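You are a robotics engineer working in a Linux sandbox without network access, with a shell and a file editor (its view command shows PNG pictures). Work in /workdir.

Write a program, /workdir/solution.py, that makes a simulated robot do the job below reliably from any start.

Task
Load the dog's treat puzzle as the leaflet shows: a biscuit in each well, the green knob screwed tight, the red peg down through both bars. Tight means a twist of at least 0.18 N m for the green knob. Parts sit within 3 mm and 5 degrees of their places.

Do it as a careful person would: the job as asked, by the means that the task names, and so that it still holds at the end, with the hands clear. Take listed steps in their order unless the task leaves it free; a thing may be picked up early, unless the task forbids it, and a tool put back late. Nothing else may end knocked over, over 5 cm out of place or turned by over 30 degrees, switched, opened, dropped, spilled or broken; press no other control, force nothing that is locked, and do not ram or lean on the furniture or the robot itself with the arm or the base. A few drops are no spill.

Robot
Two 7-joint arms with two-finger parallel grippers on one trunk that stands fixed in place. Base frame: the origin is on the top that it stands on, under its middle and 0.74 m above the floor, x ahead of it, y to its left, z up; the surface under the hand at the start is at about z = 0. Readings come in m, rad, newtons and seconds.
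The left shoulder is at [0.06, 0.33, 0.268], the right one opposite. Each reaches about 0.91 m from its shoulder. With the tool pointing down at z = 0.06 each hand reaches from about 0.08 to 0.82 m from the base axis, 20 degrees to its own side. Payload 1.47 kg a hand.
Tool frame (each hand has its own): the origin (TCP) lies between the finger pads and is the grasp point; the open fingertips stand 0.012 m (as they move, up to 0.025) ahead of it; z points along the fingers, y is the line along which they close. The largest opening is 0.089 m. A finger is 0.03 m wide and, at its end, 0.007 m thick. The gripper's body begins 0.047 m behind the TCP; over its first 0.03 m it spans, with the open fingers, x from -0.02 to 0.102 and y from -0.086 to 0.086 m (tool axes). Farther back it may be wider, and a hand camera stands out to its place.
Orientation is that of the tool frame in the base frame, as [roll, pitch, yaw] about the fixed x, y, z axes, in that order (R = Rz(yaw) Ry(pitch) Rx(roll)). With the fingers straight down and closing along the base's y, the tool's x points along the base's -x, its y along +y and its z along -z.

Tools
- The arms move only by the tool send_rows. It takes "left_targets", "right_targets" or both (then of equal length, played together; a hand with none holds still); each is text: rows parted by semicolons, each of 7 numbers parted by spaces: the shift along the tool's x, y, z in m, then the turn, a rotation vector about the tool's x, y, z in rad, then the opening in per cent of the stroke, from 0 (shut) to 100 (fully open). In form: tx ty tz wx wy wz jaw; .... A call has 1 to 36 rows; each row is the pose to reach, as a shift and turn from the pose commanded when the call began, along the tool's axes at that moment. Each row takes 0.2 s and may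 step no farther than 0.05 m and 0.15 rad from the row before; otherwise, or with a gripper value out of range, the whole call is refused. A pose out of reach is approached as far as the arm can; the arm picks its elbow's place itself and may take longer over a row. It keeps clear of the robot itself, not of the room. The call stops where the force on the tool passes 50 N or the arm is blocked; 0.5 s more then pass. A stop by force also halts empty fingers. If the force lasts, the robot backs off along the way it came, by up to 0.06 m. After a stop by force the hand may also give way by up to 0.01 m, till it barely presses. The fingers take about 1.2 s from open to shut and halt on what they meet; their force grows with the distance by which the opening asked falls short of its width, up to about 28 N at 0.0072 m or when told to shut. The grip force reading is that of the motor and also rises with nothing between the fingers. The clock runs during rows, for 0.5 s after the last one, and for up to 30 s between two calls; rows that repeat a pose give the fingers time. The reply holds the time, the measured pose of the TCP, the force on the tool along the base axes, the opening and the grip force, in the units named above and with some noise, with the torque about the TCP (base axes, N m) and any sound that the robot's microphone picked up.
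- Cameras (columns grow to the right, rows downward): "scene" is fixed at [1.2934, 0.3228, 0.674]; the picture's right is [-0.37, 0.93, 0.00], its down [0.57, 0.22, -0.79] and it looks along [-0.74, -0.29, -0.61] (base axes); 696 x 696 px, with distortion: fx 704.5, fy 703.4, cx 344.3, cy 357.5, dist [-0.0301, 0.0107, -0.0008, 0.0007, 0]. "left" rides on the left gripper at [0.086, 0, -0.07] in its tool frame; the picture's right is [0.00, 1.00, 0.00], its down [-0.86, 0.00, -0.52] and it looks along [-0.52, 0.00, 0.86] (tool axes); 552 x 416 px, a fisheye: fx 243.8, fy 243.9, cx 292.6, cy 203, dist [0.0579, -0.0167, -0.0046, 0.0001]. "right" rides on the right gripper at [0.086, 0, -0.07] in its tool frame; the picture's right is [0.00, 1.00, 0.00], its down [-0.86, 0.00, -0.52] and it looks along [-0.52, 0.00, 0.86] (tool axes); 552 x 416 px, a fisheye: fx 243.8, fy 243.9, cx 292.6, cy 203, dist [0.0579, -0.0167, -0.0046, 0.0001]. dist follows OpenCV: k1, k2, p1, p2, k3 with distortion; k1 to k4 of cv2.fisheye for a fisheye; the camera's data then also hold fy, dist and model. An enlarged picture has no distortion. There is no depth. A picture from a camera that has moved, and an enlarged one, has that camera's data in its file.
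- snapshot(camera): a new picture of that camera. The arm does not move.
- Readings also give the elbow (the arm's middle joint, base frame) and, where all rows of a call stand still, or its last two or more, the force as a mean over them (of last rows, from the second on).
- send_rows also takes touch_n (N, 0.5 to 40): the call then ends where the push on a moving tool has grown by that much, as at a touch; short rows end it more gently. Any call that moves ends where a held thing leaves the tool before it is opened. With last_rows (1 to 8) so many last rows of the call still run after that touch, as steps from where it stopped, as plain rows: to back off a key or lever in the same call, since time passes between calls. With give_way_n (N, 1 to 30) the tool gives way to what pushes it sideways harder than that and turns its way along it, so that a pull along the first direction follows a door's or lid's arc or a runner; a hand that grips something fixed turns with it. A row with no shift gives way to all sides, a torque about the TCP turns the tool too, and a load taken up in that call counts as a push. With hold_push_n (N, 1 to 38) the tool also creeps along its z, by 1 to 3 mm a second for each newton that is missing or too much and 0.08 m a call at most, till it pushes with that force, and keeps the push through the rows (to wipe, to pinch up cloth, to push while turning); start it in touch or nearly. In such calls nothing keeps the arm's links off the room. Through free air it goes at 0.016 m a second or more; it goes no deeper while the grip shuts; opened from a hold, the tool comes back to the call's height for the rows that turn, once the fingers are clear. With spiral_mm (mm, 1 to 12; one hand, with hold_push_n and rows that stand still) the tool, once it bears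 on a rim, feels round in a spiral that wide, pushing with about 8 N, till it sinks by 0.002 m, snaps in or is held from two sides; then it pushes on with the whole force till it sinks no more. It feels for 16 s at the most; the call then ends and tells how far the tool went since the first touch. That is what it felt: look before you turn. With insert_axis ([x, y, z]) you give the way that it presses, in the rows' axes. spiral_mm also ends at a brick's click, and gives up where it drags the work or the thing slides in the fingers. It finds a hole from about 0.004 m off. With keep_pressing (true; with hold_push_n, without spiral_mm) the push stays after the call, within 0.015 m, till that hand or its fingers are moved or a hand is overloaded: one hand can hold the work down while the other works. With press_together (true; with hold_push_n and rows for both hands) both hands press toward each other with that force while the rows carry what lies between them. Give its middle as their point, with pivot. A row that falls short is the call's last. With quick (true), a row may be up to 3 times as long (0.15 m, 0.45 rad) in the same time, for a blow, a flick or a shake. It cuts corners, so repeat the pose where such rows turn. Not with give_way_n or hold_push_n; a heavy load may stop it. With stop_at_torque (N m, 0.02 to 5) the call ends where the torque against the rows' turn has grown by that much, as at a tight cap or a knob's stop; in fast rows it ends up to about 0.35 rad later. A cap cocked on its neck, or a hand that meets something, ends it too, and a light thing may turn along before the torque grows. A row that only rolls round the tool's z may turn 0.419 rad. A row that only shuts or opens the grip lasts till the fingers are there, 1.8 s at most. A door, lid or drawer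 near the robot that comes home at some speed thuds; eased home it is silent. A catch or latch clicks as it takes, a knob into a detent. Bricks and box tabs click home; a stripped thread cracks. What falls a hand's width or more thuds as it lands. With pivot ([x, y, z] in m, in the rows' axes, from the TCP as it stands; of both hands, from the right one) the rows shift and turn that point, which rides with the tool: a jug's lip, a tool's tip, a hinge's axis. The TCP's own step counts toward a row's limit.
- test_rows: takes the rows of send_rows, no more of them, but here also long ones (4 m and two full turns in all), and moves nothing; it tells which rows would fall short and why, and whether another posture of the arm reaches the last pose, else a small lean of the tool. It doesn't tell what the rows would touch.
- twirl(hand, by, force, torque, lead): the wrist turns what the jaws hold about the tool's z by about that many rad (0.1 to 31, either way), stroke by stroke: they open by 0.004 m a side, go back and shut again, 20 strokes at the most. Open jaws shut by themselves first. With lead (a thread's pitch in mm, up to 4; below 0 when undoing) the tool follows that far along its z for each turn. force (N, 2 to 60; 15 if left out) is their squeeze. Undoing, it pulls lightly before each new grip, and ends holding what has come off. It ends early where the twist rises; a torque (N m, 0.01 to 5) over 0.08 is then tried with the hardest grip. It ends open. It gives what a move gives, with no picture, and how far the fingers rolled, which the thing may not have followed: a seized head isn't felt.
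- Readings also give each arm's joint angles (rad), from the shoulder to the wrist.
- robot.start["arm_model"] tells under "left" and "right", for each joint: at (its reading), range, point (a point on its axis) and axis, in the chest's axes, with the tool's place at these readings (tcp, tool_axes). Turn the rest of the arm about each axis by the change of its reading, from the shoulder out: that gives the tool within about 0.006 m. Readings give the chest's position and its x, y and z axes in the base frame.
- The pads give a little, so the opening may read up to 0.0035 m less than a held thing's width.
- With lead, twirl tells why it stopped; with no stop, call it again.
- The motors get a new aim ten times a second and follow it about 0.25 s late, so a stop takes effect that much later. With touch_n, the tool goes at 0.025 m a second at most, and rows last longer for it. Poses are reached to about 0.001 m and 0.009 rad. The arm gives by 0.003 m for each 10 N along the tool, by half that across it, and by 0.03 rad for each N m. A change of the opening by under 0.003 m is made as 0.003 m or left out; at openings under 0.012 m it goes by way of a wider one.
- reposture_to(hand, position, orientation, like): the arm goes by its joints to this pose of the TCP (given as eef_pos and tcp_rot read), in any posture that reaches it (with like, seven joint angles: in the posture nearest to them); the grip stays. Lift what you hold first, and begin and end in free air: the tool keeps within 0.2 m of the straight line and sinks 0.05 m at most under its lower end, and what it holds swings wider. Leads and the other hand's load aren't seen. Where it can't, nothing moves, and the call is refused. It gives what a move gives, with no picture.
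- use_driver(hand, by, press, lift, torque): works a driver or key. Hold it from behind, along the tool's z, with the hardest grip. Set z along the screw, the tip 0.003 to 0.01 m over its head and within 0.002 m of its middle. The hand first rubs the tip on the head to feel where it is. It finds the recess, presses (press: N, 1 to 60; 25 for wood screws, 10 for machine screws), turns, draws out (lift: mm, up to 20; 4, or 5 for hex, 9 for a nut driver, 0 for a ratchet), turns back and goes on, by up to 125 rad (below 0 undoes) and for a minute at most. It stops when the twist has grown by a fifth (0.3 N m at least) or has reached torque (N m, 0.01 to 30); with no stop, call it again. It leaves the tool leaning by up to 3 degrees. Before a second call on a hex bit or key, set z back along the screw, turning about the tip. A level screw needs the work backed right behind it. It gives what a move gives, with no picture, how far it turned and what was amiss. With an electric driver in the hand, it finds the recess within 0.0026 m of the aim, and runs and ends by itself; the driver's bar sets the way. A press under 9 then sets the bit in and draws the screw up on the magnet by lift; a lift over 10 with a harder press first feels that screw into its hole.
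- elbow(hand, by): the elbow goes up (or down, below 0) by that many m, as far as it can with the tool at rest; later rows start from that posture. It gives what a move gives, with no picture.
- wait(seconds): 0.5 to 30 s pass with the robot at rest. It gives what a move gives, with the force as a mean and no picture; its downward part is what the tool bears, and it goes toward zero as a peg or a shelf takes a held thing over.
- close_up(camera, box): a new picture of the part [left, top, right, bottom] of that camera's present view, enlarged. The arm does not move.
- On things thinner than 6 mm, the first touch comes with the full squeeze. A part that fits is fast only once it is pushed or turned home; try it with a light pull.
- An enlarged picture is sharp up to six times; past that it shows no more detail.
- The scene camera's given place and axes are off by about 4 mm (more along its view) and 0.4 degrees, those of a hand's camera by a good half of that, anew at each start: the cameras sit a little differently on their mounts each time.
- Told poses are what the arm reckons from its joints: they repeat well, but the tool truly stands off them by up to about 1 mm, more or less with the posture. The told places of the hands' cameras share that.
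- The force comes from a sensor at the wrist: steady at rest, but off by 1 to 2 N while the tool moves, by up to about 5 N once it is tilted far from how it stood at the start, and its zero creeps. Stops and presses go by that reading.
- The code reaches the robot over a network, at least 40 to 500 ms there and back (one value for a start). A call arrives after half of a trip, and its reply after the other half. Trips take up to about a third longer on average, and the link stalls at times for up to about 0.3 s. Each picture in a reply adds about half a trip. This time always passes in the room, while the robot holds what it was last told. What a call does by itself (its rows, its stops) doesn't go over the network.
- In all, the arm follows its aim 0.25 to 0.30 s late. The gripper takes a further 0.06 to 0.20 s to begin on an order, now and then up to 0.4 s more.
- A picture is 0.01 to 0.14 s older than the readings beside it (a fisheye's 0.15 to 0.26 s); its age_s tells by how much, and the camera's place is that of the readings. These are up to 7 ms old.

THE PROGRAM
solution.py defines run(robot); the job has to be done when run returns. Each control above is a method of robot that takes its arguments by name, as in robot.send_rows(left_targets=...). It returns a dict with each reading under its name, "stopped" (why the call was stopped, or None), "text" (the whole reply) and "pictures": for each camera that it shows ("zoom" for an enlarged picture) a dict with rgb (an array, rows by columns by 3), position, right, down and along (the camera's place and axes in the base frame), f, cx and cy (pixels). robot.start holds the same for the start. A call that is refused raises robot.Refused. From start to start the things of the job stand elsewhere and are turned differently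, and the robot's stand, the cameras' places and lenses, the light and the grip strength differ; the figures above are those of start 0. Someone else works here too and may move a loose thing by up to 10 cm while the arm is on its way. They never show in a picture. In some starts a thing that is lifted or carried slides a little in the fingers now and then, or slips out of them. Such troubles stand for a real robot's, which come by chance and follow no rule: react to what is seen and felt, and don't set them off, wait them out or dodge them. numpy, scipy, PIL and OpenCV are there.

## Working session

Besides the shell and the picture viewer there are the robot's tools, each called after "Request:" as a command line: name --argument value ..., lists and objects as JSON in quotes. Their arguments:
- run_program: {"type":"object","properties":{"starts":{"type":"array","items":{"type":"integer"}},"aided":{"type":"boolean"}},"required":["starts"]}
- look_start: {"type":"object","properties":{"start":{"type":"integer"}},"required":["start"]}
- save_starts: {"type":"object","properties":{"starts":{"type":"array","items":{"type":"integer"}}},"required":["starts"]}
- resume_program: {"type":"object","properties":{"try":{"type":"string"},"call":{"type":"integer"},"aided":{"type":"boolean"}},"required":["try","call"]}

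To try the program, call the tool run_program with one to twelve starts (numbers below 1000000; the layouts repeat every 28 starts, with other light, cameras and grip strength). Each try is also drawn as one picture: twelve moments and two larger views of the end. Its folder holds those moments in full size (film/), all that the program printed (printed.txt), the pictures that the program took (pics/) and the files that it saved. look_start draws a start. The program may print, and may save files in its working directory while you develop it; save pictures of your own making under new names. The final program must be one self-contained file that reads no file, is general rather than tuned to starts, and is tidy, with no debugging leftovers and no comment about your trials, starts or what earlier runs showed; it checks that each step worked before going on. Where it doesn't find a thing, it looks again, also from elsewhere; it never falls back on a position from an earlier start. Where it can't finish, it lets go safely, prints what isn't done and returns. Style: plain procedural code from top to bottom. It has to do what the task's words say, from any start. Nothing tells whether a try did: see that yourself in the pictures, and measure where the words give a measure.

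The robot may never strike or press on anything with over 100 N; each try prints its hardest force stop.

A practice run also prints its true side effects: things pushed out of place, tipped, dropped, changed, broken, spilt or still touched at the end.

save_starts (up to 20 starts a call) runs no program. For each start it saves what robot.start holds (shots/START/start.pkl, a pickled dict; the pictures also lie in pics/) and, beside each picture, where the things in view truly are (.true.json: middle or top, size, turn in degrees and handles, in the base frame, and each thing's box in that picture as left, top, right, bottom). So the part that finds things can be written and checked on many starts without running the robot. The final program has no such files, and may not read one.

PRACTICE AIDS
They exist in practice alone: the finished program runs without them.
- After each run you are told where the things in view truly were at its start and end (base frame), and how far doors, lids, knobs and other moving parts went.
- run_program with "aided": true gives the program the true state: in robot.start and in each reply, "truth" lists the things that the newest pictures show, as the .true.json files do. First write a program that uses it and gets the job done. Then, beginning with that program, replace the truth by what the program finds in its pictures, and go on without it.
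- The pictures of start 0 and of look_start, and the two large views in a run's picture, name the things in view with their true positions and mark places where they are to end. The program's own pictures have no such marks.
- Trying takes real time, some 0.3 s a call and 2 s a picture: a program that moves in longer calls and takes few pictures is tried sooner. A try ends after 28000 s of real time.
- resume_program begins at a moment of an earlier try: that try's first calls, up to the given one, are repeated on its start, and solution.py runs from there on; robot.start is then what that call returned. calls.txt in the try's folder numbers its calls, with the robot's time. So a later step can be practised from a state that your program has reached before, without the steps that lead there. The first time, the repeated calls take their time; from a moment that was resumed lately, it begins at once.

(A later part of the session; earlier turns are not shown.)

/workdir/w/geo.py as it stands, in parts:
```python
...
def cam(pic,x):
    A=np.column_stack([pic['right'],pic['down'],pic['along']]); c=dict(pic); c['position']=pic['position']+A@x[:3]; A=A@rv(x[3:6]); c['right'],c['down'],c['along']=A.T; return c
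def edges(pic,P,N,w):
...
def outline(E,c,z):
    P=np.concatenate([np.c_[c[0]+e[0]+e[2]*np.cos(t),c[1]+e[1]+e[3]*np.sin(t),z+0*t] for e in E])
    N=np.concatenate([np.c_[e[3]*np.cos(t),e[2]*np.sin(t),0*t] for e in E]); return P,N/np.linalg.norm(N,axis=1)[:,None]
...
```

View /workdir/w/m.png

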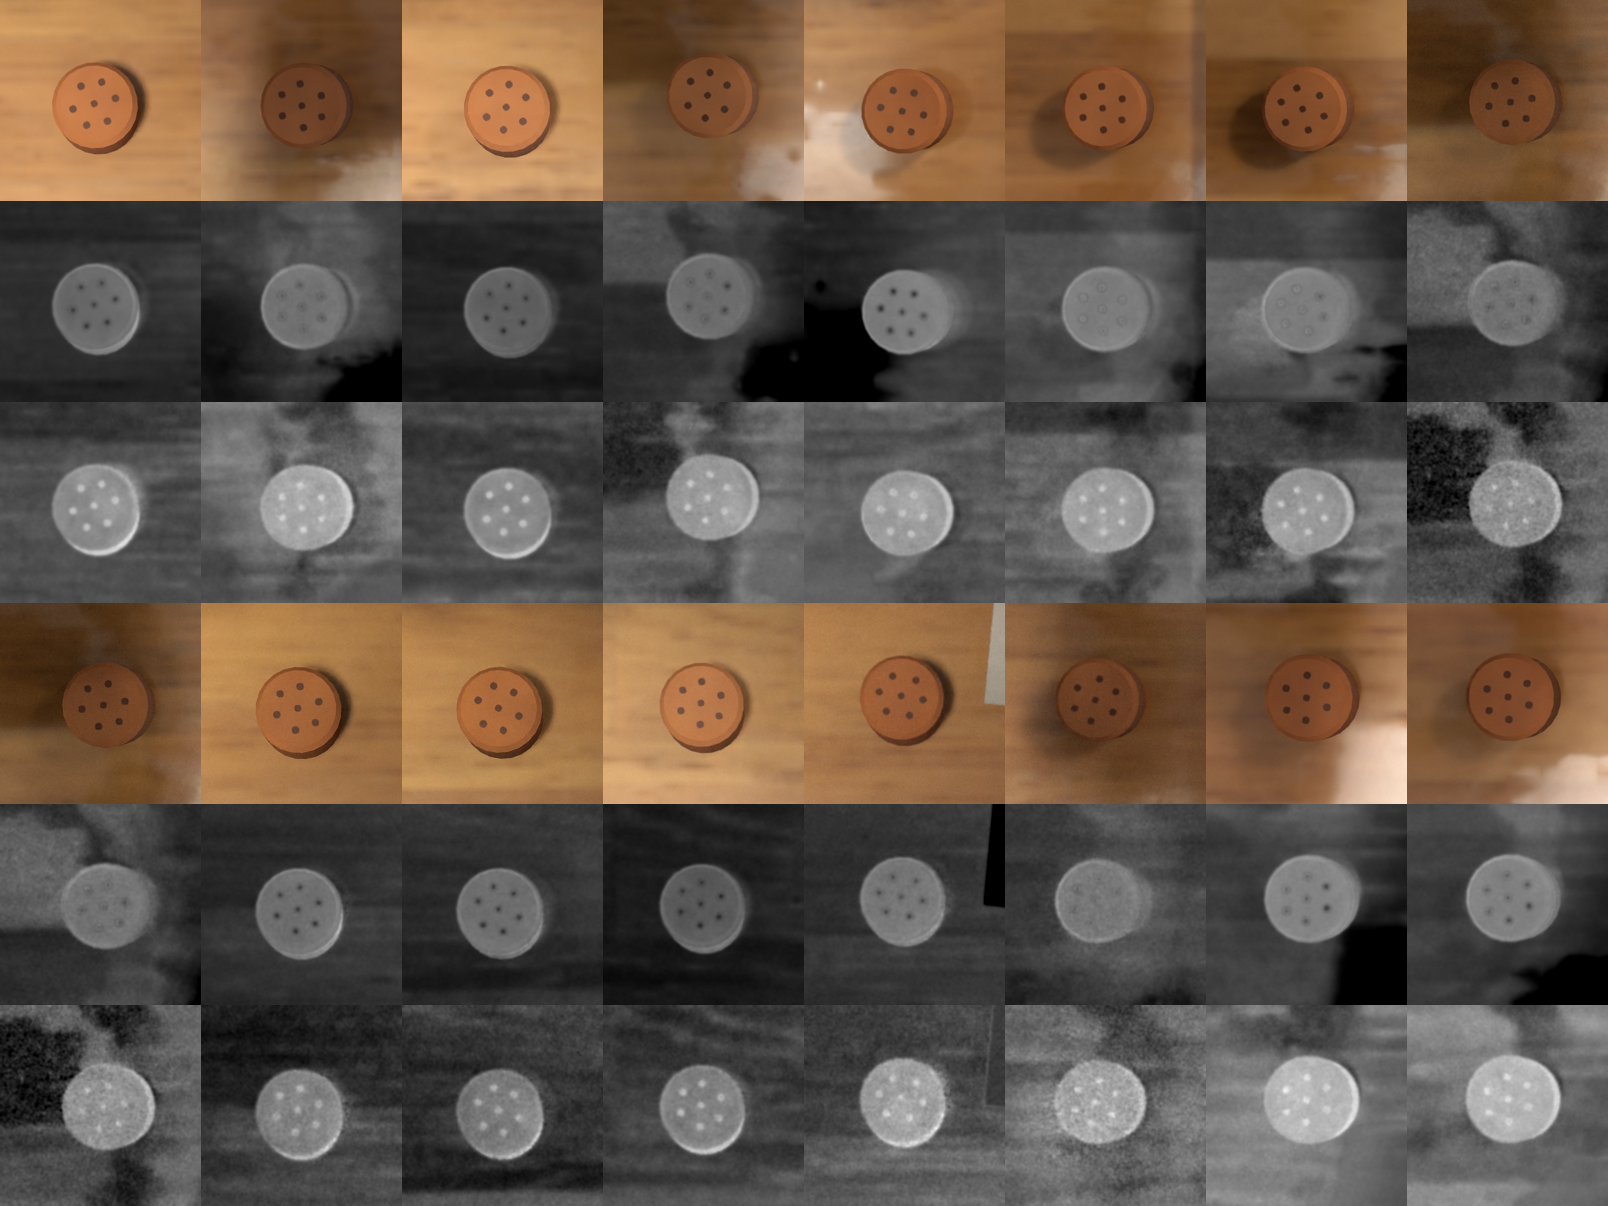

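```bash
cd /workdir; cat > w/a_head.py <<'E'
"""Load the dog's treat puzzle with the left arm, guided by its hand camera.

Poses are 4 x 4 matrices in the robot's base frame; lengths are in metres.
The z axis of a part points up when it is in place, and the x axis of the
puzzle's base and of its bars points to the peg hole.
"""
import cv2
import numpy as np
from scipy.ndimage import gaussian_filter1d, maximum_filter
from scipy.optimize import least_squares
from scipy.spatial.transform import Rotation

# The parts. The origin of the base and of a bar is the middle of its top face.
BASE_TOP = 0.038
STUD_TOP = 0.084
BOARD_TOP = 0.006
RIB_TOP = 0.014
WELL_X, WELL_RADIUS, WELL_DEPTH = 0.078, 0.016, 0.015
HOLE_X, HOLE_RADIUS, PIVOT_RADIUS = 0.046, 0.00535, 0.0066
BAR_LENGTH, BAR_WIDTH = 0.21, 0.046
THICKNESS = {"blue bar": 0.020, "yellow bar": 0.012}
BISCUIT_WIDTH, BISCUIT_HEIGHT = 0.026, 0.013
KNOB_WIDTH, KNOB_HEIGHT = 0.034, 0.025
HEAD_WIDTH, HEAD_LENGTH, SHAFT_WIDTH, SHAFT_LENGTH = 0.020, 0.024, 0.0095, 0.042

# The hand.
STROKE = 0.0888
CAMERA_IN_HAND = np.array([0.086, 0.0, -0.07])

# The latest reading, the opening asked, the camera's correction, what is held and where things were last seen.
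state = {}
seen = {}


# ---------------------------------------------------------------- poses

def frame(position, axes=np.eye(3)):
    pose = np.eye(4)
    pose[:3, :3], pose[:3, 3] = axes, position
    return pose


def shift(x=0.0, y=0.0, z=0.0):
    return frame([x, y, z])


def turn(x=0.0, y=0.0, z=0.0):
    return frame([0, 0, 0], Rotation.from_rotvec([x, y, z]).as_matrix())


def nudge(values):
    return shift(*values[:3]) @ turn(*values[3:6])


def inverse(pose):
    return np.linalg.inv(pose)


def apply(pose, points):
    return np.asarray(points, float) @ pose[:3, :3].T + pose[:3, 3]


def heading(pose):
    return np.arctan2(pose[1, 0], pose[0, 0])


def tilt(pose):
    return np.arccos(np.clip(abs(pose[2, 2]), 0, 1))


def wrap(angle):
    return (angle + np.pi) % (2 * np.pi) - np.pi


def apart(first, second):
    return np.linalg.norm(first[:3, 3] - second[:3, 3])


def turn_between(first, second):
    return Rotation.from_matrix(first[:3, :3].T @ second[:3, :3]).as_rotvec()


def hand_pose(position, yaw, lean=0.0):
    """Fingers down and the camera's side toward yaw; a positive lean tips the fingers that way."""
    return frame(position) @ turn(z=yaw) @ turn(x=np.pi) @ turn(y=lean)


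# ---------------------------------------------------------------- shapes

def block(pose, size, rounding=0.0):
    """A box, with its edges along z rounded; full rounding makes it a cylinder."""
    return pose, np.array(size) / 2, rounding


def cylinder(pose, width, low, high):
    return block(pose @ shift(z=(low + high) / 2), [width, width, high - low], width / 2)


def distance(points, blocks):
    """Signed distance from each point to the nearest of the blocks."""
    nearest = np.full(np.shape(points)[:-1], 1.0)
    for pose, half, rounding in blocks:
        over = np.abs(apply(inverse(pose), points)) - half + [rounding, rounding, 0]
        flat = np.linalg.norm(np.maximum(over[..., :2], 0), axis=-1) + np.minimum(over[..., :2].max(-1), 0) - rounding
        high = over[..., 2]
        nearest = np.minimum(nearest, np.hypot(np.maximum(flat, 0), np.maximum(high, 0)) + np.minimum(np.maximum(flat, high), 0))
    return nearest


def fingertip(gap):
    """How far the fingertips stand ahead of the TCP; the fingers swing on links."""
    return np.sqrt(0.055 ** 2 - (gap / 2 - 0.0089) ** 2) - 0.030


def hand_blocks(gap):
    tip, inner = fingertip(gap), gap / 2
    blocks = [block(shift(z=-0.101), [0.06, 0.104, 0.108]), block(shift(-0.043, 0, -0.1), [0.026, 0.04, 0.04]),
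              block(shift(0.091, 0, -0.083), [0.036, 0.028, 0.036]), block(shift(0.056, 0, -0.11), [0.05, 0.012, 0.036]),
              cylinder(np.eye(4), 0.09, -0.3, -0.15)]
    for side in (-1, 1):
        blocks += [block(shift(0, side * (inner + 0.00375), tip - 0.02), [0.032, 0.0075, 0.04]),
                   block(shift(0, side * (inner + 0.011), tip - 0.024), [0.016, 0.007, 0.032]),
                   block(shift(0, side * (inner + 0.01), tip - 0.058), [0.028, 0.018, 0.036]),
                   block(shift(0, side * (inner + 0.027), tip - 0.067) @ turn(x=-side * 0.75), [0.014, 0.056, 0.018])]
    return blocks


def box_corners(size, middle=(0, 0, 0)):
    return np.array([[x, y, z] for x in (-0.5, 0.5) for y in (-0.5, 0.5) for z in (-0.5, 0.5)]) * size + middle


def ring(radius, z=0.0, x=0.0, y=0.0, radius_y=None, count=24):
    angles = np.linspace(0, 2 * np.pi, count, endpoint=False)
    return np.column_stack([x + radius * np.cos(angles), y + (radius_y or radius) * np.sin(angles), np.full(count, z)])


def lathe(profile):
    return np.vstack([ring(radius, z, count=48) for radius, z in profile])


def outlines(name):
    """What the camera sees of a part: its convex solids as point sets, and the closed curves on its top."""
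    wells = [ring(WELL_RADIUS, x=side * WELL_X, count=36) for side in (-1, 1)]
    peg_hole = ring(HOLE_RADIUS, x=HOLE_X)
    if name in ("base", "covered base"):
        paws = []
        for x in (-0.0701, 0.0701):
            paws.append(ring(0.01045, x=x, y=-0.0669, radius_y=0.0094))
            paws += [ring(0.00445, x=x + dx, y=y, radius_y=0.0056, count=12)
                     for dx, y in ((-0.0152, -0.055), (-0.00565, -0.0462), (0.00565, -0.0462), (0.0152, -0.055))]
        return [], paws + (wells + [peg_hole] if name == "base" else [])
    if name in THICKNESS:
        body = box_corners([BAR_LENGTH, BAR_WIDTH, THICKNESS[name]], [0, 0, -THICKNESS[name] / 2])
        return [body], [ring(PIVOT_RADIUS), peg_hole] + (wells if name == "blue bar" else [])
    if name == "biscuit":
        dots = [ring(0.0011, x=x, y=y, count=10) for x, y, _ in [*ring(0.007, count=6), (0, 0, 0)]]
        return [], dots
    if name == "knob":
        return [lathe([(0.0145, 0), (0.0166, -0.003), (0.0166, -0.017), (0.012, -KNOB_HEIGHT)])], []
    head = lathe([(0.003, HEAD_LENGTH), (0.01, 0.0195), (0.01, 0.001), (0.009, 0)])
    shaft = lathe([(SHAFT_WIDTH / 2, 0), (SHAFT_WIDTH / 2, 0.003 - SHAFT_LENGTH), (0.003, -SHAFT_LENGTH)])
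    return [head, shaft], []


E
cat > w/b_vision.py <<'E'
# ---------------------------------------------------------------- pictures

def told_frame(picture):
    return frame(picture["position"], np.column_stack([picture["right"], picture["down"], picture["along"]]))


def project(picture, points):
    x, y, z = np.moveaxis(apply(inverse(picture["frame"]), points), -1, 0)
    if picture.get("model") == "fisheye":
        radius = np.maximum(np.hypot(x, y), 1e-9)
        angle = np.arctan2(radius, z)
        scale = angle * np.polyval([*picture["dist"][::-1], 1], angle ** 2) / radius
    else:
        scale = 1 / np.maximum(z, 1e-3)
    return np.stack([picture["cx"] + picture["f"] * x * scale, picture["cy"] + picture["f"] * y * scale], -1)


def sample(picture, pixels):
    """The colours at a grid of pixels, and which of these lie inside the picture."""
    height, width = picture["rgb"].shape[:2]
    pixels = np.clip(pixels, -9, 9999).astype(np.float32)
    colours = cv2.remap(picture["rgb"].astype(np.float32), pixels[..., 0], pixels[..., 1], cv2.INTER_LINEAR,
                        borderMode=cv2.BORDER_REPLICATE)
    return colours, ((pixels >= 0) & (pixels <= [width - 1, height - 1])).all(-1)


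def ramp(values, low, high):
    return np.clip((values - low) / (high - low), 0, 1)


def darkness(colours, size):
    """How much darker than their surroundings the spots of up to that many pixels are."""
    grey = cv2.GaussianBlur(colours.mean(-1), (0, 0), 0.7) + 5
    return 1 - grey / cv2.morphologyEx(grey, cv2.MORPH_CLOSE, np.ones((int(size) | 1,) * 2, np.uint8))


def likeness(colours, kind, cell=0.001):
    """From 0 to 1, how much each place of a picture looks like that kind of surface."""
    if kind == "marks":
        return ramp(darkness(colours, 0.04 / cell), 0.1, 0.3)
    if kind == "dots":
        return ramp(darkness(colours, 0.004 / cell), 0.03, 0.25)
    red, green, blue = np.moveaxis(np.log(colours + 8), -1, 0)
    if kind == "blue":
        return ramp(blue - red, 0.3, 0.55) * ramp(blue - green, 0.05, 0.15)
    if kind == "yellow":
        return ramp((green - blue) - 2 * (red - green), 0.15, 0.4) * ramp(red - green, -0.25, -0.1)
    if kind == "green":
        return ramp(green - np.maximum(red, blue), 0.1, 0.3)
    if kind == "red":
        return ramp((red - green) - (green - blue), 0.35, 0.7)
    if kind == "paper":
        return ramp(red - blue, 0.5, 0.35)
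    return ramp(red - blue, 0.35, 0.2)


def match(picture, curves, kind, plane, half, cell, margin, yaws):
    """Slide and turn closed curves over a plane of the picture; the best places as (score, pose), best first.

    The score is the likeness just inside the curves less that just outside them.
    """
    steps = np.arange(-half, half + cell / 2, cell)
    grid = np.stack([*np.meshgrid(steps, steps), np.zeros((len(steps),) * 2)], -1)
    colours, inside = sample(picture, project(picture, apply(plane, grid)))
    chart = cv2.GaussianBlur(likeness(colours, kind, cell).astype(np.float32), (0, 0), margin / cell / 2)
    points = np.vstack(curves)
    along = np.vstack([np.roll(curve, -1, 0) - np.roll(curve, 1, 0) for curve in curves])
    outward = np.cross(along, [0, 0, margin]) / np.linalg.norm(along, axis=1)[:, None]
    size = int((np.linalg.norm(points, axis=1).max() + margin) / cell) + 2
    best, best_yaw = np.full(chart.shape, -1.0), np.zeros(chart.shape)
    for yaw in yaws:
        kernel = np.zeros((2 * size + 1,) * 2, np.float32)
        for side in (-1, 1):
            columns, rows, _ = np.rint(apply(turn(z=yaw), points + side * outward) / cell + size).astype(int).T
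            np.add.at(kernel, (rows, columns), -side / len(points))
        score = cv2.filter2D(chart, -1, kernel, borderType=cv2.BORDER_REPLICATE)
        best_yaw[score > best] = yaw
        best = np.maximum(best, score)
    peaks = np.argwhere((best == maximum_filter(best, size)) & (best > 0.05) & inside)
    places = [(best[r, c], plane @ shift(steps[c], steps[r]) @ turn(z=best_yaw[r, c])) for r, c in peaks]
    return sorted(places, key=lambda place: -place[0])


def resample(corners, spacing):
    """Evenly spaced points along a closed polygon."""
    loop = np.vstack([corners, corners[:1]])
    way = np.r_[0, np.cumsum(np.linalg.norm(np.diff(loop, axis=0), axis=1))]
    marks = np.linspace(0, way[-1], max(12, int(way[-1] / spacing)), endpoint=False)
    return np.column_stack([np.interp(marks, way, column) for column in loop.T])


def find_edges(picture, name, pose, reach):
    """The edges in the picture within reach of the part's visible outline.

    Gives the outline's points on the part, their normals and the edges in pixels, and the edges' strength.
    """
    solids, curves = outlines(name)
    for solid in solids:
        hull = cv2.convexHull(project(picture, apply(pose, solid)).astype(np.float32), returnPoints=False)
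        curves.append(resample(solid[hull[:, 0]], np.ptp(solid, axis=0).max() / 30))
    points = np.vstack(curves)
    along = np.vstack([np.roll(curve, -1, 0) - np.roll(curve, 1, 0) for curve in curves])
    places, eye = apply(pose, points), picture["frame"][:3, 3]
    pixels = project(picture, places)
    tangents = project(picture, apply(pose, points + 0.01 * along)) - pixels
    normals = tangents[:, ::-1] * [1, -1] / (np.linalg.norm(tangents, axis=1)[:, None] + 1e-12)
    offsets = np.linspace(-1, 1, 33) * max(2.5, reach * picture["f"] / np.linalg.norm(places - eye, axis=1).mean())
    colours, inside = sample(picture, pixels[:, None] + offsets[None, :, None] * normals[:, None])
    step = offsets[1] - offsets[0]
    slope = np.linalg.norm(gaussian_filter1d(np.sqrt(colours), max(1.0, 1.0 / step), axis=1, order=1), axis=2) / step
    peak = (slope[:, 1:-1] * (1 - 0.5 * np.linspace(-1, 1, 31) ** 2)).argmax(1) + 1
    before, strength, after = (slope[np.arange(len(points)), peak + k] for k in (-1, 0, 1))
    offset = offsets[peak] + step * np.clip((before - after) / np.minimum(2 * (before - 2 * strength + after), -1e-9), -1, 1)
    rays = places[:, None] + (eye - places)[:, None] * np.linspace(0.01, 0.8, 40)[None, :, None]
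    keep = inside.all(1) & (distance(rays, picture["cover"]).min(1) > 0.0007)
    return points[keep], normals[keep], (pixels + offset[:, None] * normals)[keep], strength[keep]


def edge_errors(picture, pose, edges):
    """How far, in metres at the part, each edge lies from its outline."""
    points, normals, pixels, _ = edges
    places = apply(pose, points)
    scale = np.linalg.norm(pose[:3, 3] - picture["frame"][:3, 3]) / picture["f"]
    return ((project(picture, places) - pixels) * normals).sum(1) * scale


def fit(pictures, name, pose, doubt, reaches=(0.003, 0.002, 0.001, 0.0006)):
    """Fit a part's outline to the edges of the pictures; doubt is the leeway along and about its own axes.

    Gives the pose and the share of the visible outline that lies on an edge.
    """
    doubt, values = np.array(doubt) + 1e-7, np.zeros(6)
    for reach in reaches:
        edges = [find_edges(picture, name, pose @ nudge(values * doubt), reach) for picture in pictures]
        if min(len(found[0]) for found in edges) < 20:
            return pose, 0.0
        weights = np.concatenate([ramp(found[3], 0.02, 0.12) for found in edges])

        def errors(trial):
            moved = pose @ nudge(trial * doubt)
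            return np.concatenate([edge_errors(picture, moved, found) for picture, found in zip(pictures, edges)])

        values = least_squares(lambda trial: np.r_[np.arcsinh(errors(trial) / reach * 8) * weights, trial], values,
                               loss="soft_l1", max_nfev=20).x
    return pose @ nudge(values * doubt), np.mean((np.abs(errors(values)) < 0.0003) & (weights > 0.3))


E
cat > w/t1.py <<'E'
import sys,pickle,time
exec(open('/workdir/w/a_head.py').read()+open('/workdir/w/b_vision.py').read())
def prep(p): p=dict(p); p['frame']=told_frame(p); p['cover']=[]; return p
def rect(x,y,sp=0.004): return resample(np.array([[-x/2,-y/2,0],[x/2,-y/2,0],[x/2,y/2,0],[-x/2,y/2,0]]),sp)
def fmt(P): return '%.4f,%.4f,%.4f y%.1f t%.1f'%(*P[:3,3],np.degrees(heading(P)),np.degrees(tilt(P)))
if __name__=='__main__':
  for s in (0,2,5,21,22,26,24):
    L=pickle.load(open(f'/workdir/runs/008_start{s}/log.pkl','rb')); V=[l for l in L if l['tag']=='survey']
    print('==',s); t=time.time()
    o=[]
    for l in V:
        m=match(prep(l['pic']),outlines('biscuit')[1],'dots',shift(*l['T'][:2],0.016),0.2,0.0005,0.001,np.arange(0,np.pi/3,0.13))
        tr=[np.array(t['centre']) for t in l['truth'] if t['name']=='dog biscuit']
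        o.append(' '.join('%.2f%s'%(a,'*' if any(np.linalg.norm(P[:2,3]-c[:2])<0.01 for c in tr) else '') for a,P in m[:5]))
    print(' | '.join(o),'%.1fs'%(time.time()-t)); t=time.time()
    p=prep(V[2]['pic']); m=match(p,outlines('base')[1],'marks',shift(0.55,0,BASE_TOP),0.2,0.0015,0.002,np.arange(0,2*np.pi,0.04))
    P,q=fit([p],'base',m[0][1],[.01,.01,.002,.005,.005,.1]); print('base %.2f %.2f'%(m[0][0],m[1][0] if len(m)>1 else 0),fmt(P),'%.2f'%q,'%.1fs'%(time.time()-t),end=' | ')
    p=prep(V[3]['pic'])
    for n in THICKNESS:
        m=match(p,[rect(.21,.046)],n.split()[0],shift(0.84,0,RIB_TOP+THICKNESS[n]),0.22,0.002,0.005,np.arange(0,np.pi,0.04))
        F=[fit([p],n,m[0][1]@turn(z=a),[.01,.01,.01,.05,.1,.1],(0.006,0.004,0.002,0.001,0.0006)) for a in(0,np.pi)]; F.sort(key=lambda f:-f[1])
        print(n[0],'%.2f'%m[0][0],fmt(F[0][0]),'%.2f/%.2f'%(F[0][1],F[1][1]),end=' | ')
    print()
E
python3 w/t1.py
```

```text
== 0
0.78* 0.75* 0.61* 0.49* 0.49* | 0.66* 0.61* 0.52* 0.47* 0.45* | 0.44 0.34 0.34 0.33 0.33 | 0.31 0.31 0.30 0.30 0.30 | 0.31 0.30 0.29 0.28 0.28 1.5s
base 0.81 0.33 0.5818,0.0089,0.0365 y175.7 t0.1 0.97 0.7s | b 0.91 0.8552,0.0664,0.0319 y179.8 t0.2 0.84/0.76 | y 0.87 0.8333,-0.0619,0.0248 y147.6 t3.3 0.86/0.72 | 
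== 2
0.80* 0.79* 0.67* 0.51 0.51* | 0.77* 0.55* 0.54* 0.48* 0.46* | 0.55* 0.53* 0.38* 0.37* 0.36* | 0.32 0.30 0.30 0.30 0.30 | 0.50* 0.47* 0.41* 0.35* 0.30 1.3s
base 0.75 0.34 0.5882,-0.0103,0.0376 y-177.8 t0.1 0.94 0.6s | b 0.91 0.8563,0.0639,0.0333 y179.8 t0.1 0.81/0.73 | y 0.93 0.8554,-0.0263,0.0272 y179.9 t0.5 0.95/0.77 | 
== 5
0.70* 0.67* 0.61* 0.49 0.48* | 0.63* 0.47* 0.47* 0.43 0.43 | 0.44 0.43 0.41 0.36 0.34 | 0.32 0.32 0.32 0.31 0.31 | 0.68* 0.47* 0.46* 0.44* 0.41 1.4s
base 0.87 0.30 0.5751,0.0077,0.0355 y178.7 t0.4 0.95 0.7s | b 0.91 0.8610,0.0742,0.0303 y178.2 t0.7 0.82/0.74 | y 0.93 0.8573,-0.0160,0.0244 y178.3 t0.3 0.83/0.72 | 
== 21
0.82* 0.67* 0.49* 0.49* 0.45* | 0.74* 0.69* 0.61* 0.52* 0.48* | 0.58* 0.57* 0.43* 0.42 0.41 | 0.38 0.38 0.37 0.35 0.35 | 0.33 0.30 0.30 0.29 0.29 1.4s
base 0.84 0.31 0.5860,-0.0059,0.0379 y-174.0 t0.3 0.96 0.7s | b 0.92 0.8569,0.0652,0.0339 y179.7 t0.3 0.88/0.81 | y 0.91 0.8560,-0.0250,0.0267 y179.7 t0.4 0.99/0.82 | 
== 22
0.77* 0.73* 0.63* 0.48* 0.48* | 0.75* 0.50* 0.48* 0.48* 0.48* | 0.54* 0.51* 0.41 0.39 0.38* | 0.28 0.27 0.27 0.27 0.27 | 0.68* 0.47* 0.44* 0.43* 0.33 1.4s
base 0.74 0.31 0.5879,-0.0016,0.0331 y179.4 t0.2 0.86 0.6s | b 0.93 0.8615,0.0578,0.0285 y176.0 t0.4 0.77/0.72 | y 0.76 0.8546,-0.0326,0.0217 y176.1 t2.2 0.79/0.69 | 
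== 26
0.72* 0.48* 0.45* 0.45 0.45* | 0.59* 0.59* 0.52* 0.46* 0.44* | 0.37 0.34 0.34 0.33 0.32 | 0.30 0.30 0.30 0.29 0.28 | 0.26 0.26 0.26 0.22 0.22 1.4s
base 0.70 0.29 0.5676,0.0191,0.0322 y-179.9 t0.0 0.64 0.6s | b 0.82 0.8217,0.0790,0.0263 y-25.6 t1.0 0.63/0.60 | y 0.92 0.8543,-0.0255,0.0232 y-179.9 t0.8 0.73/0.72 | 
== 24
0.81* 0.71* 0.66* 0.57* 0.51 | 0.77* 0.47* 0.44* 0.44* 0.44* | 0.52* 0.37* 0.35* 0.34* 0.32* | 0.32 0.31 0.30 0.30 0.29 | 0.30 0.29 0.29 0.26 0.26 1.4s
base 0.84 0.28 0.5755,-0.0165,0.0417 y-176.7 t0.2 0.94 0.6s | b 0.91 0.8459,0.0535,0.0367 y177.9 t0.2 0.80/0.74 | y 0.91 0.8423,-0.0367,0.0297 y178.0 t0.2 0.88/0.77 | 
```

```bash
cd /workdir && ls && ls w && cat w/a_head.py
```

```text
pics
runs
shots
solution.py
start0
w
a_head.py
b_vision.py
geo.py
lib0.py
m.png
m2.png
mont.py
p1.py
t1.py
v0.py
x3.npy
"""Load the dog's treat puzzle with the left arm, guided by its hand camera.

Poses are 4 x 4 matrices in the robot's base frame; lengths are in metres.
The z axis of a part points up when it is in place, and the x axis of the
puzzle's base and of its bars points to the peg hole.
"""
import cv2
import numpy as np
from scipy.ndimage import gaussian_filter1d, maximum_filter
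from scipy.optimize import least_squares
from scipy.spatial.transform import Rotation

# The parts. The origin of the base and of a bar is the middle of its top face.
BASE_TOP = 0.038
STUD_TOP = 0.084
BOARD_TOP = 0.006
RIB_TOP = 0.014
WELL_X, WELL_RADIUS, WELL_DEPTH = 0.078, 0.016, 0.015
HOLE_X, HOLE_RADIUS, PIVOT_RADIUS = 0.046, 0.00535, 0.0066
BAR_LENGTH, BAR_WIDTH = 0.21, 0.046
THICKNESS = {"blue bar": 0.020, "yellow bar": 0.012}
BISCUIT_WIDTH, BISCUIT_HEIGHT = 0.026, 0.013
KNOB_WIDTH, KNOB_HEIGHT = 0.034, 0.025
HEAD_WIDTH, HEAD_LENGTH, SHAFT_WIDTH, SHAFT_LENGTH = 0.020, 0.024, 0.0095, 0.042

# The hand.
STROKE = 0.0888
CAMERA_IN_HAND = np.array([0.086, 0.0, -0.07])

# The latest reading, the opening asked, the camera's correction, what is held and where things were last seen.
state = {}
seen = {}


# ---------------------------------------------------------------- poses

def frame(position, axes=np.eye(3)):
    pose = np.eye(4)
    pose[:3, :3], pose[:3, 3] = axes, position
    return pose


def shift(x=0.0, y=0.0, z=0.0):
    return frame([x, y, z])


def turn(x=0.0, y=0.0, z=0.0):
    return frame([0, 0, 0], Rotation.from_rotvec([x, y, z]).as_matrix())


def nudge(values):
    return shift(*values[:3]) @ turn(*values[3:6])


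def inverse(pose):
    return np.linalg.inv(pose)


def apply(pose, points):
    return np.asarray(points, float) @ pose[:3, :3].T + pose[:3, 3]


def heading(pose):
    return np.arctan2(pose[1, 0], pose[0, 0])


def tilt(pose):
    return np.arccos(np.clip(abs(pose[2, 2]), 0, 1))


def wrap(angle):
    return (angle + np.pi) % (2 * np.pi) - np.pi


def apart(first, second):
    return np.linalg.norm(first[:3, 3] - second[:3, 3])


def turn_between(first, second):
    return Rotation.from_matrix(first[:3, :3].T @ second[:3, :3]).as_rotvec()


def hand_pose(position, yaw, lean=0.0):
    """Fingers down and the camera's side toward yaw; a positive lean tips the fingers that way."""
    return frame(position) @ turn(z=yaw) @ turn(x=np.pi) @ turn(y=lean)


# ---------------------------------------------------------------- shapes

def block(pose, size, rounding=0.0):
    """A box, with its edges along z rounded; full rounding makes it a cylinder."""
    return pose, np.array(size) / 2, rounding


def cylinder(pose, width, low, high):
    return block(pose @ shift(z=(low + high) / 2), [width, width, high - low], width / 2)


def distance(points, blocks):
    """Signed distance from each point to the nearest of the blocks."""
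    nearest = np.full(np.shape(points)[:-1], 1.0)
    for pose, half, rounding in blocks:
        over = np.abs(apply(inverse(pose), points)) - half + [rounding, rounding, 0]
        flat = np.linalg.norm(np.maximum(over[..., :2], 0), axis=-1) + np.minimum(over[..., :2].max(-1), 0) - rounding
        high = over[..., 2]
        nearest = np.minimum(nearest, np.hypot(np.maximum(flat, 0), np.maximum(high, 0)) + np.minimum(np.maximum(flat, high), 0))
    return nearest


def fingertip(gap):
    """How far the fingertips stand ahead of the TCP; the fingers swing on links."""
    return np.sqrt(0.055 ** 2 - (gap / 2 - 0.0089) ** 2) - 0.030


def hand_blocks(gap):
    tip, inner = fingertip(gap), gap / 2
    blocks = [block(shift(z=-0.101), [0.06, 0.104, 0.108]), block(shift(-0.043, 0, -0.1), [0.026, 0.04, 0.04]),
              block(shift(0.091, 0, -0.083), [0.036, 0.028, 0.036]), block(shift(0.056, 0, -0.11), [0.05, 0.012, 0.036]),
              cylinder(np.eye(4), 0.09, -0.3, -0.15)]
    for side in (-1, 1):
        blocks += [block(shift(0, side * (inner + 0.00375), tip - 0.02), [0.032, 0.0075, 0.04]),
                   block(shift(0, side * (inner + 0.011), tip - 0.024), [0.016, 0.007, 0.032]),
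                   block(shift(0, side * (inner + 0.01), tip - 0.058), [0.028, 0.018, 0.036]),
                   block(shift(0, side * (inner + 0.027), tip - 0.067) @ turn(x=-side * 0.75), [0.014, 0.056, 0.018])]
    return blocks


def box_corners(size, middle=(0, 0, 0)):
    return np.array([[x, y, z] for x in (-0.5, 0.5) for y in (-0.5, 0.5) for z in (-0.5, 0.5)]) * size + middle


def ring(radius, z=0.0, x=0.0, y=0.0, radius_y=None, count=24):
    angles = np.linspace(0, 2 * np.pi, count, endpoint=False)
    return np.column_stack([x + radius * np.cos(angles), y + (radius_y or radius) * np.sin(angles), np.full(count, z)])


def lathe(profile):
    return np.vstack([ring(radius, z, count=48) for radius, z in profile])


def outlines(name):
    """What the camera sees of a part: its convex solids as point sets, and the closed curves on its top."""
    wells = [ring(WELL_RADIUS, x=side * WELL_X, count=36) for side in (-1, 1)]
    peg_hole = ring(HOLE_RADIUS, x=HOLE_X)
    if name in ("base", "covered base"):
        paws = []
        for x in (-0.0701, 0.0701):
            paws.append(ring(0.01045, x=x, y=-0.0669, radius_y=0.0094))
            paws += [ring(0.00445, x=x + dx, y=y, radius_y=0.0056, count=12)
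                     for dx, y in ((-0.0152, -0.055), (-0.00565, -0.0462), (0.00565, -0.0462), (0.0152, -0.055))]
        return [], paws + (wells + [peg_hole] if name == "base" else [])
    if name in THICKNESS:
        body = box_corners([BAR_LENGTH, BAR_WIDTH, THICKNESS[name]], [0, 0, -THICKNESS[name] / 2])
        return [body], [ring(PIVOT_RADIUS), peg_hole] + (wells if name == "blue bar" else [])
    if name == "biscuit":
        dots = [ring(0.0011, x=x, y=y, count=10) for x, y, _ in [*ring(0.007, count=6), (0, 0, 0)]]
        return [], dots
    if name == "knob":
        return [lathe([(0.0145, 0), (0.0166, -0.003), (0.0166, -0.017), (0.012, -KNOB_HEIGHT)])], []
    head = lathe([(0.003, HEAD_LENGTH), (0.01, 0.0195), (0.01, 0.001), (0.009, 0)])
    shaft = lathe([(SHAFT_WIDTH / 2, 0), (SHAFT_WIDTH / 2, 0.003 - SHAFT_LENGTH), (0.003, -SHAFT_LENGTH)])
    return [head, shaft], []
```

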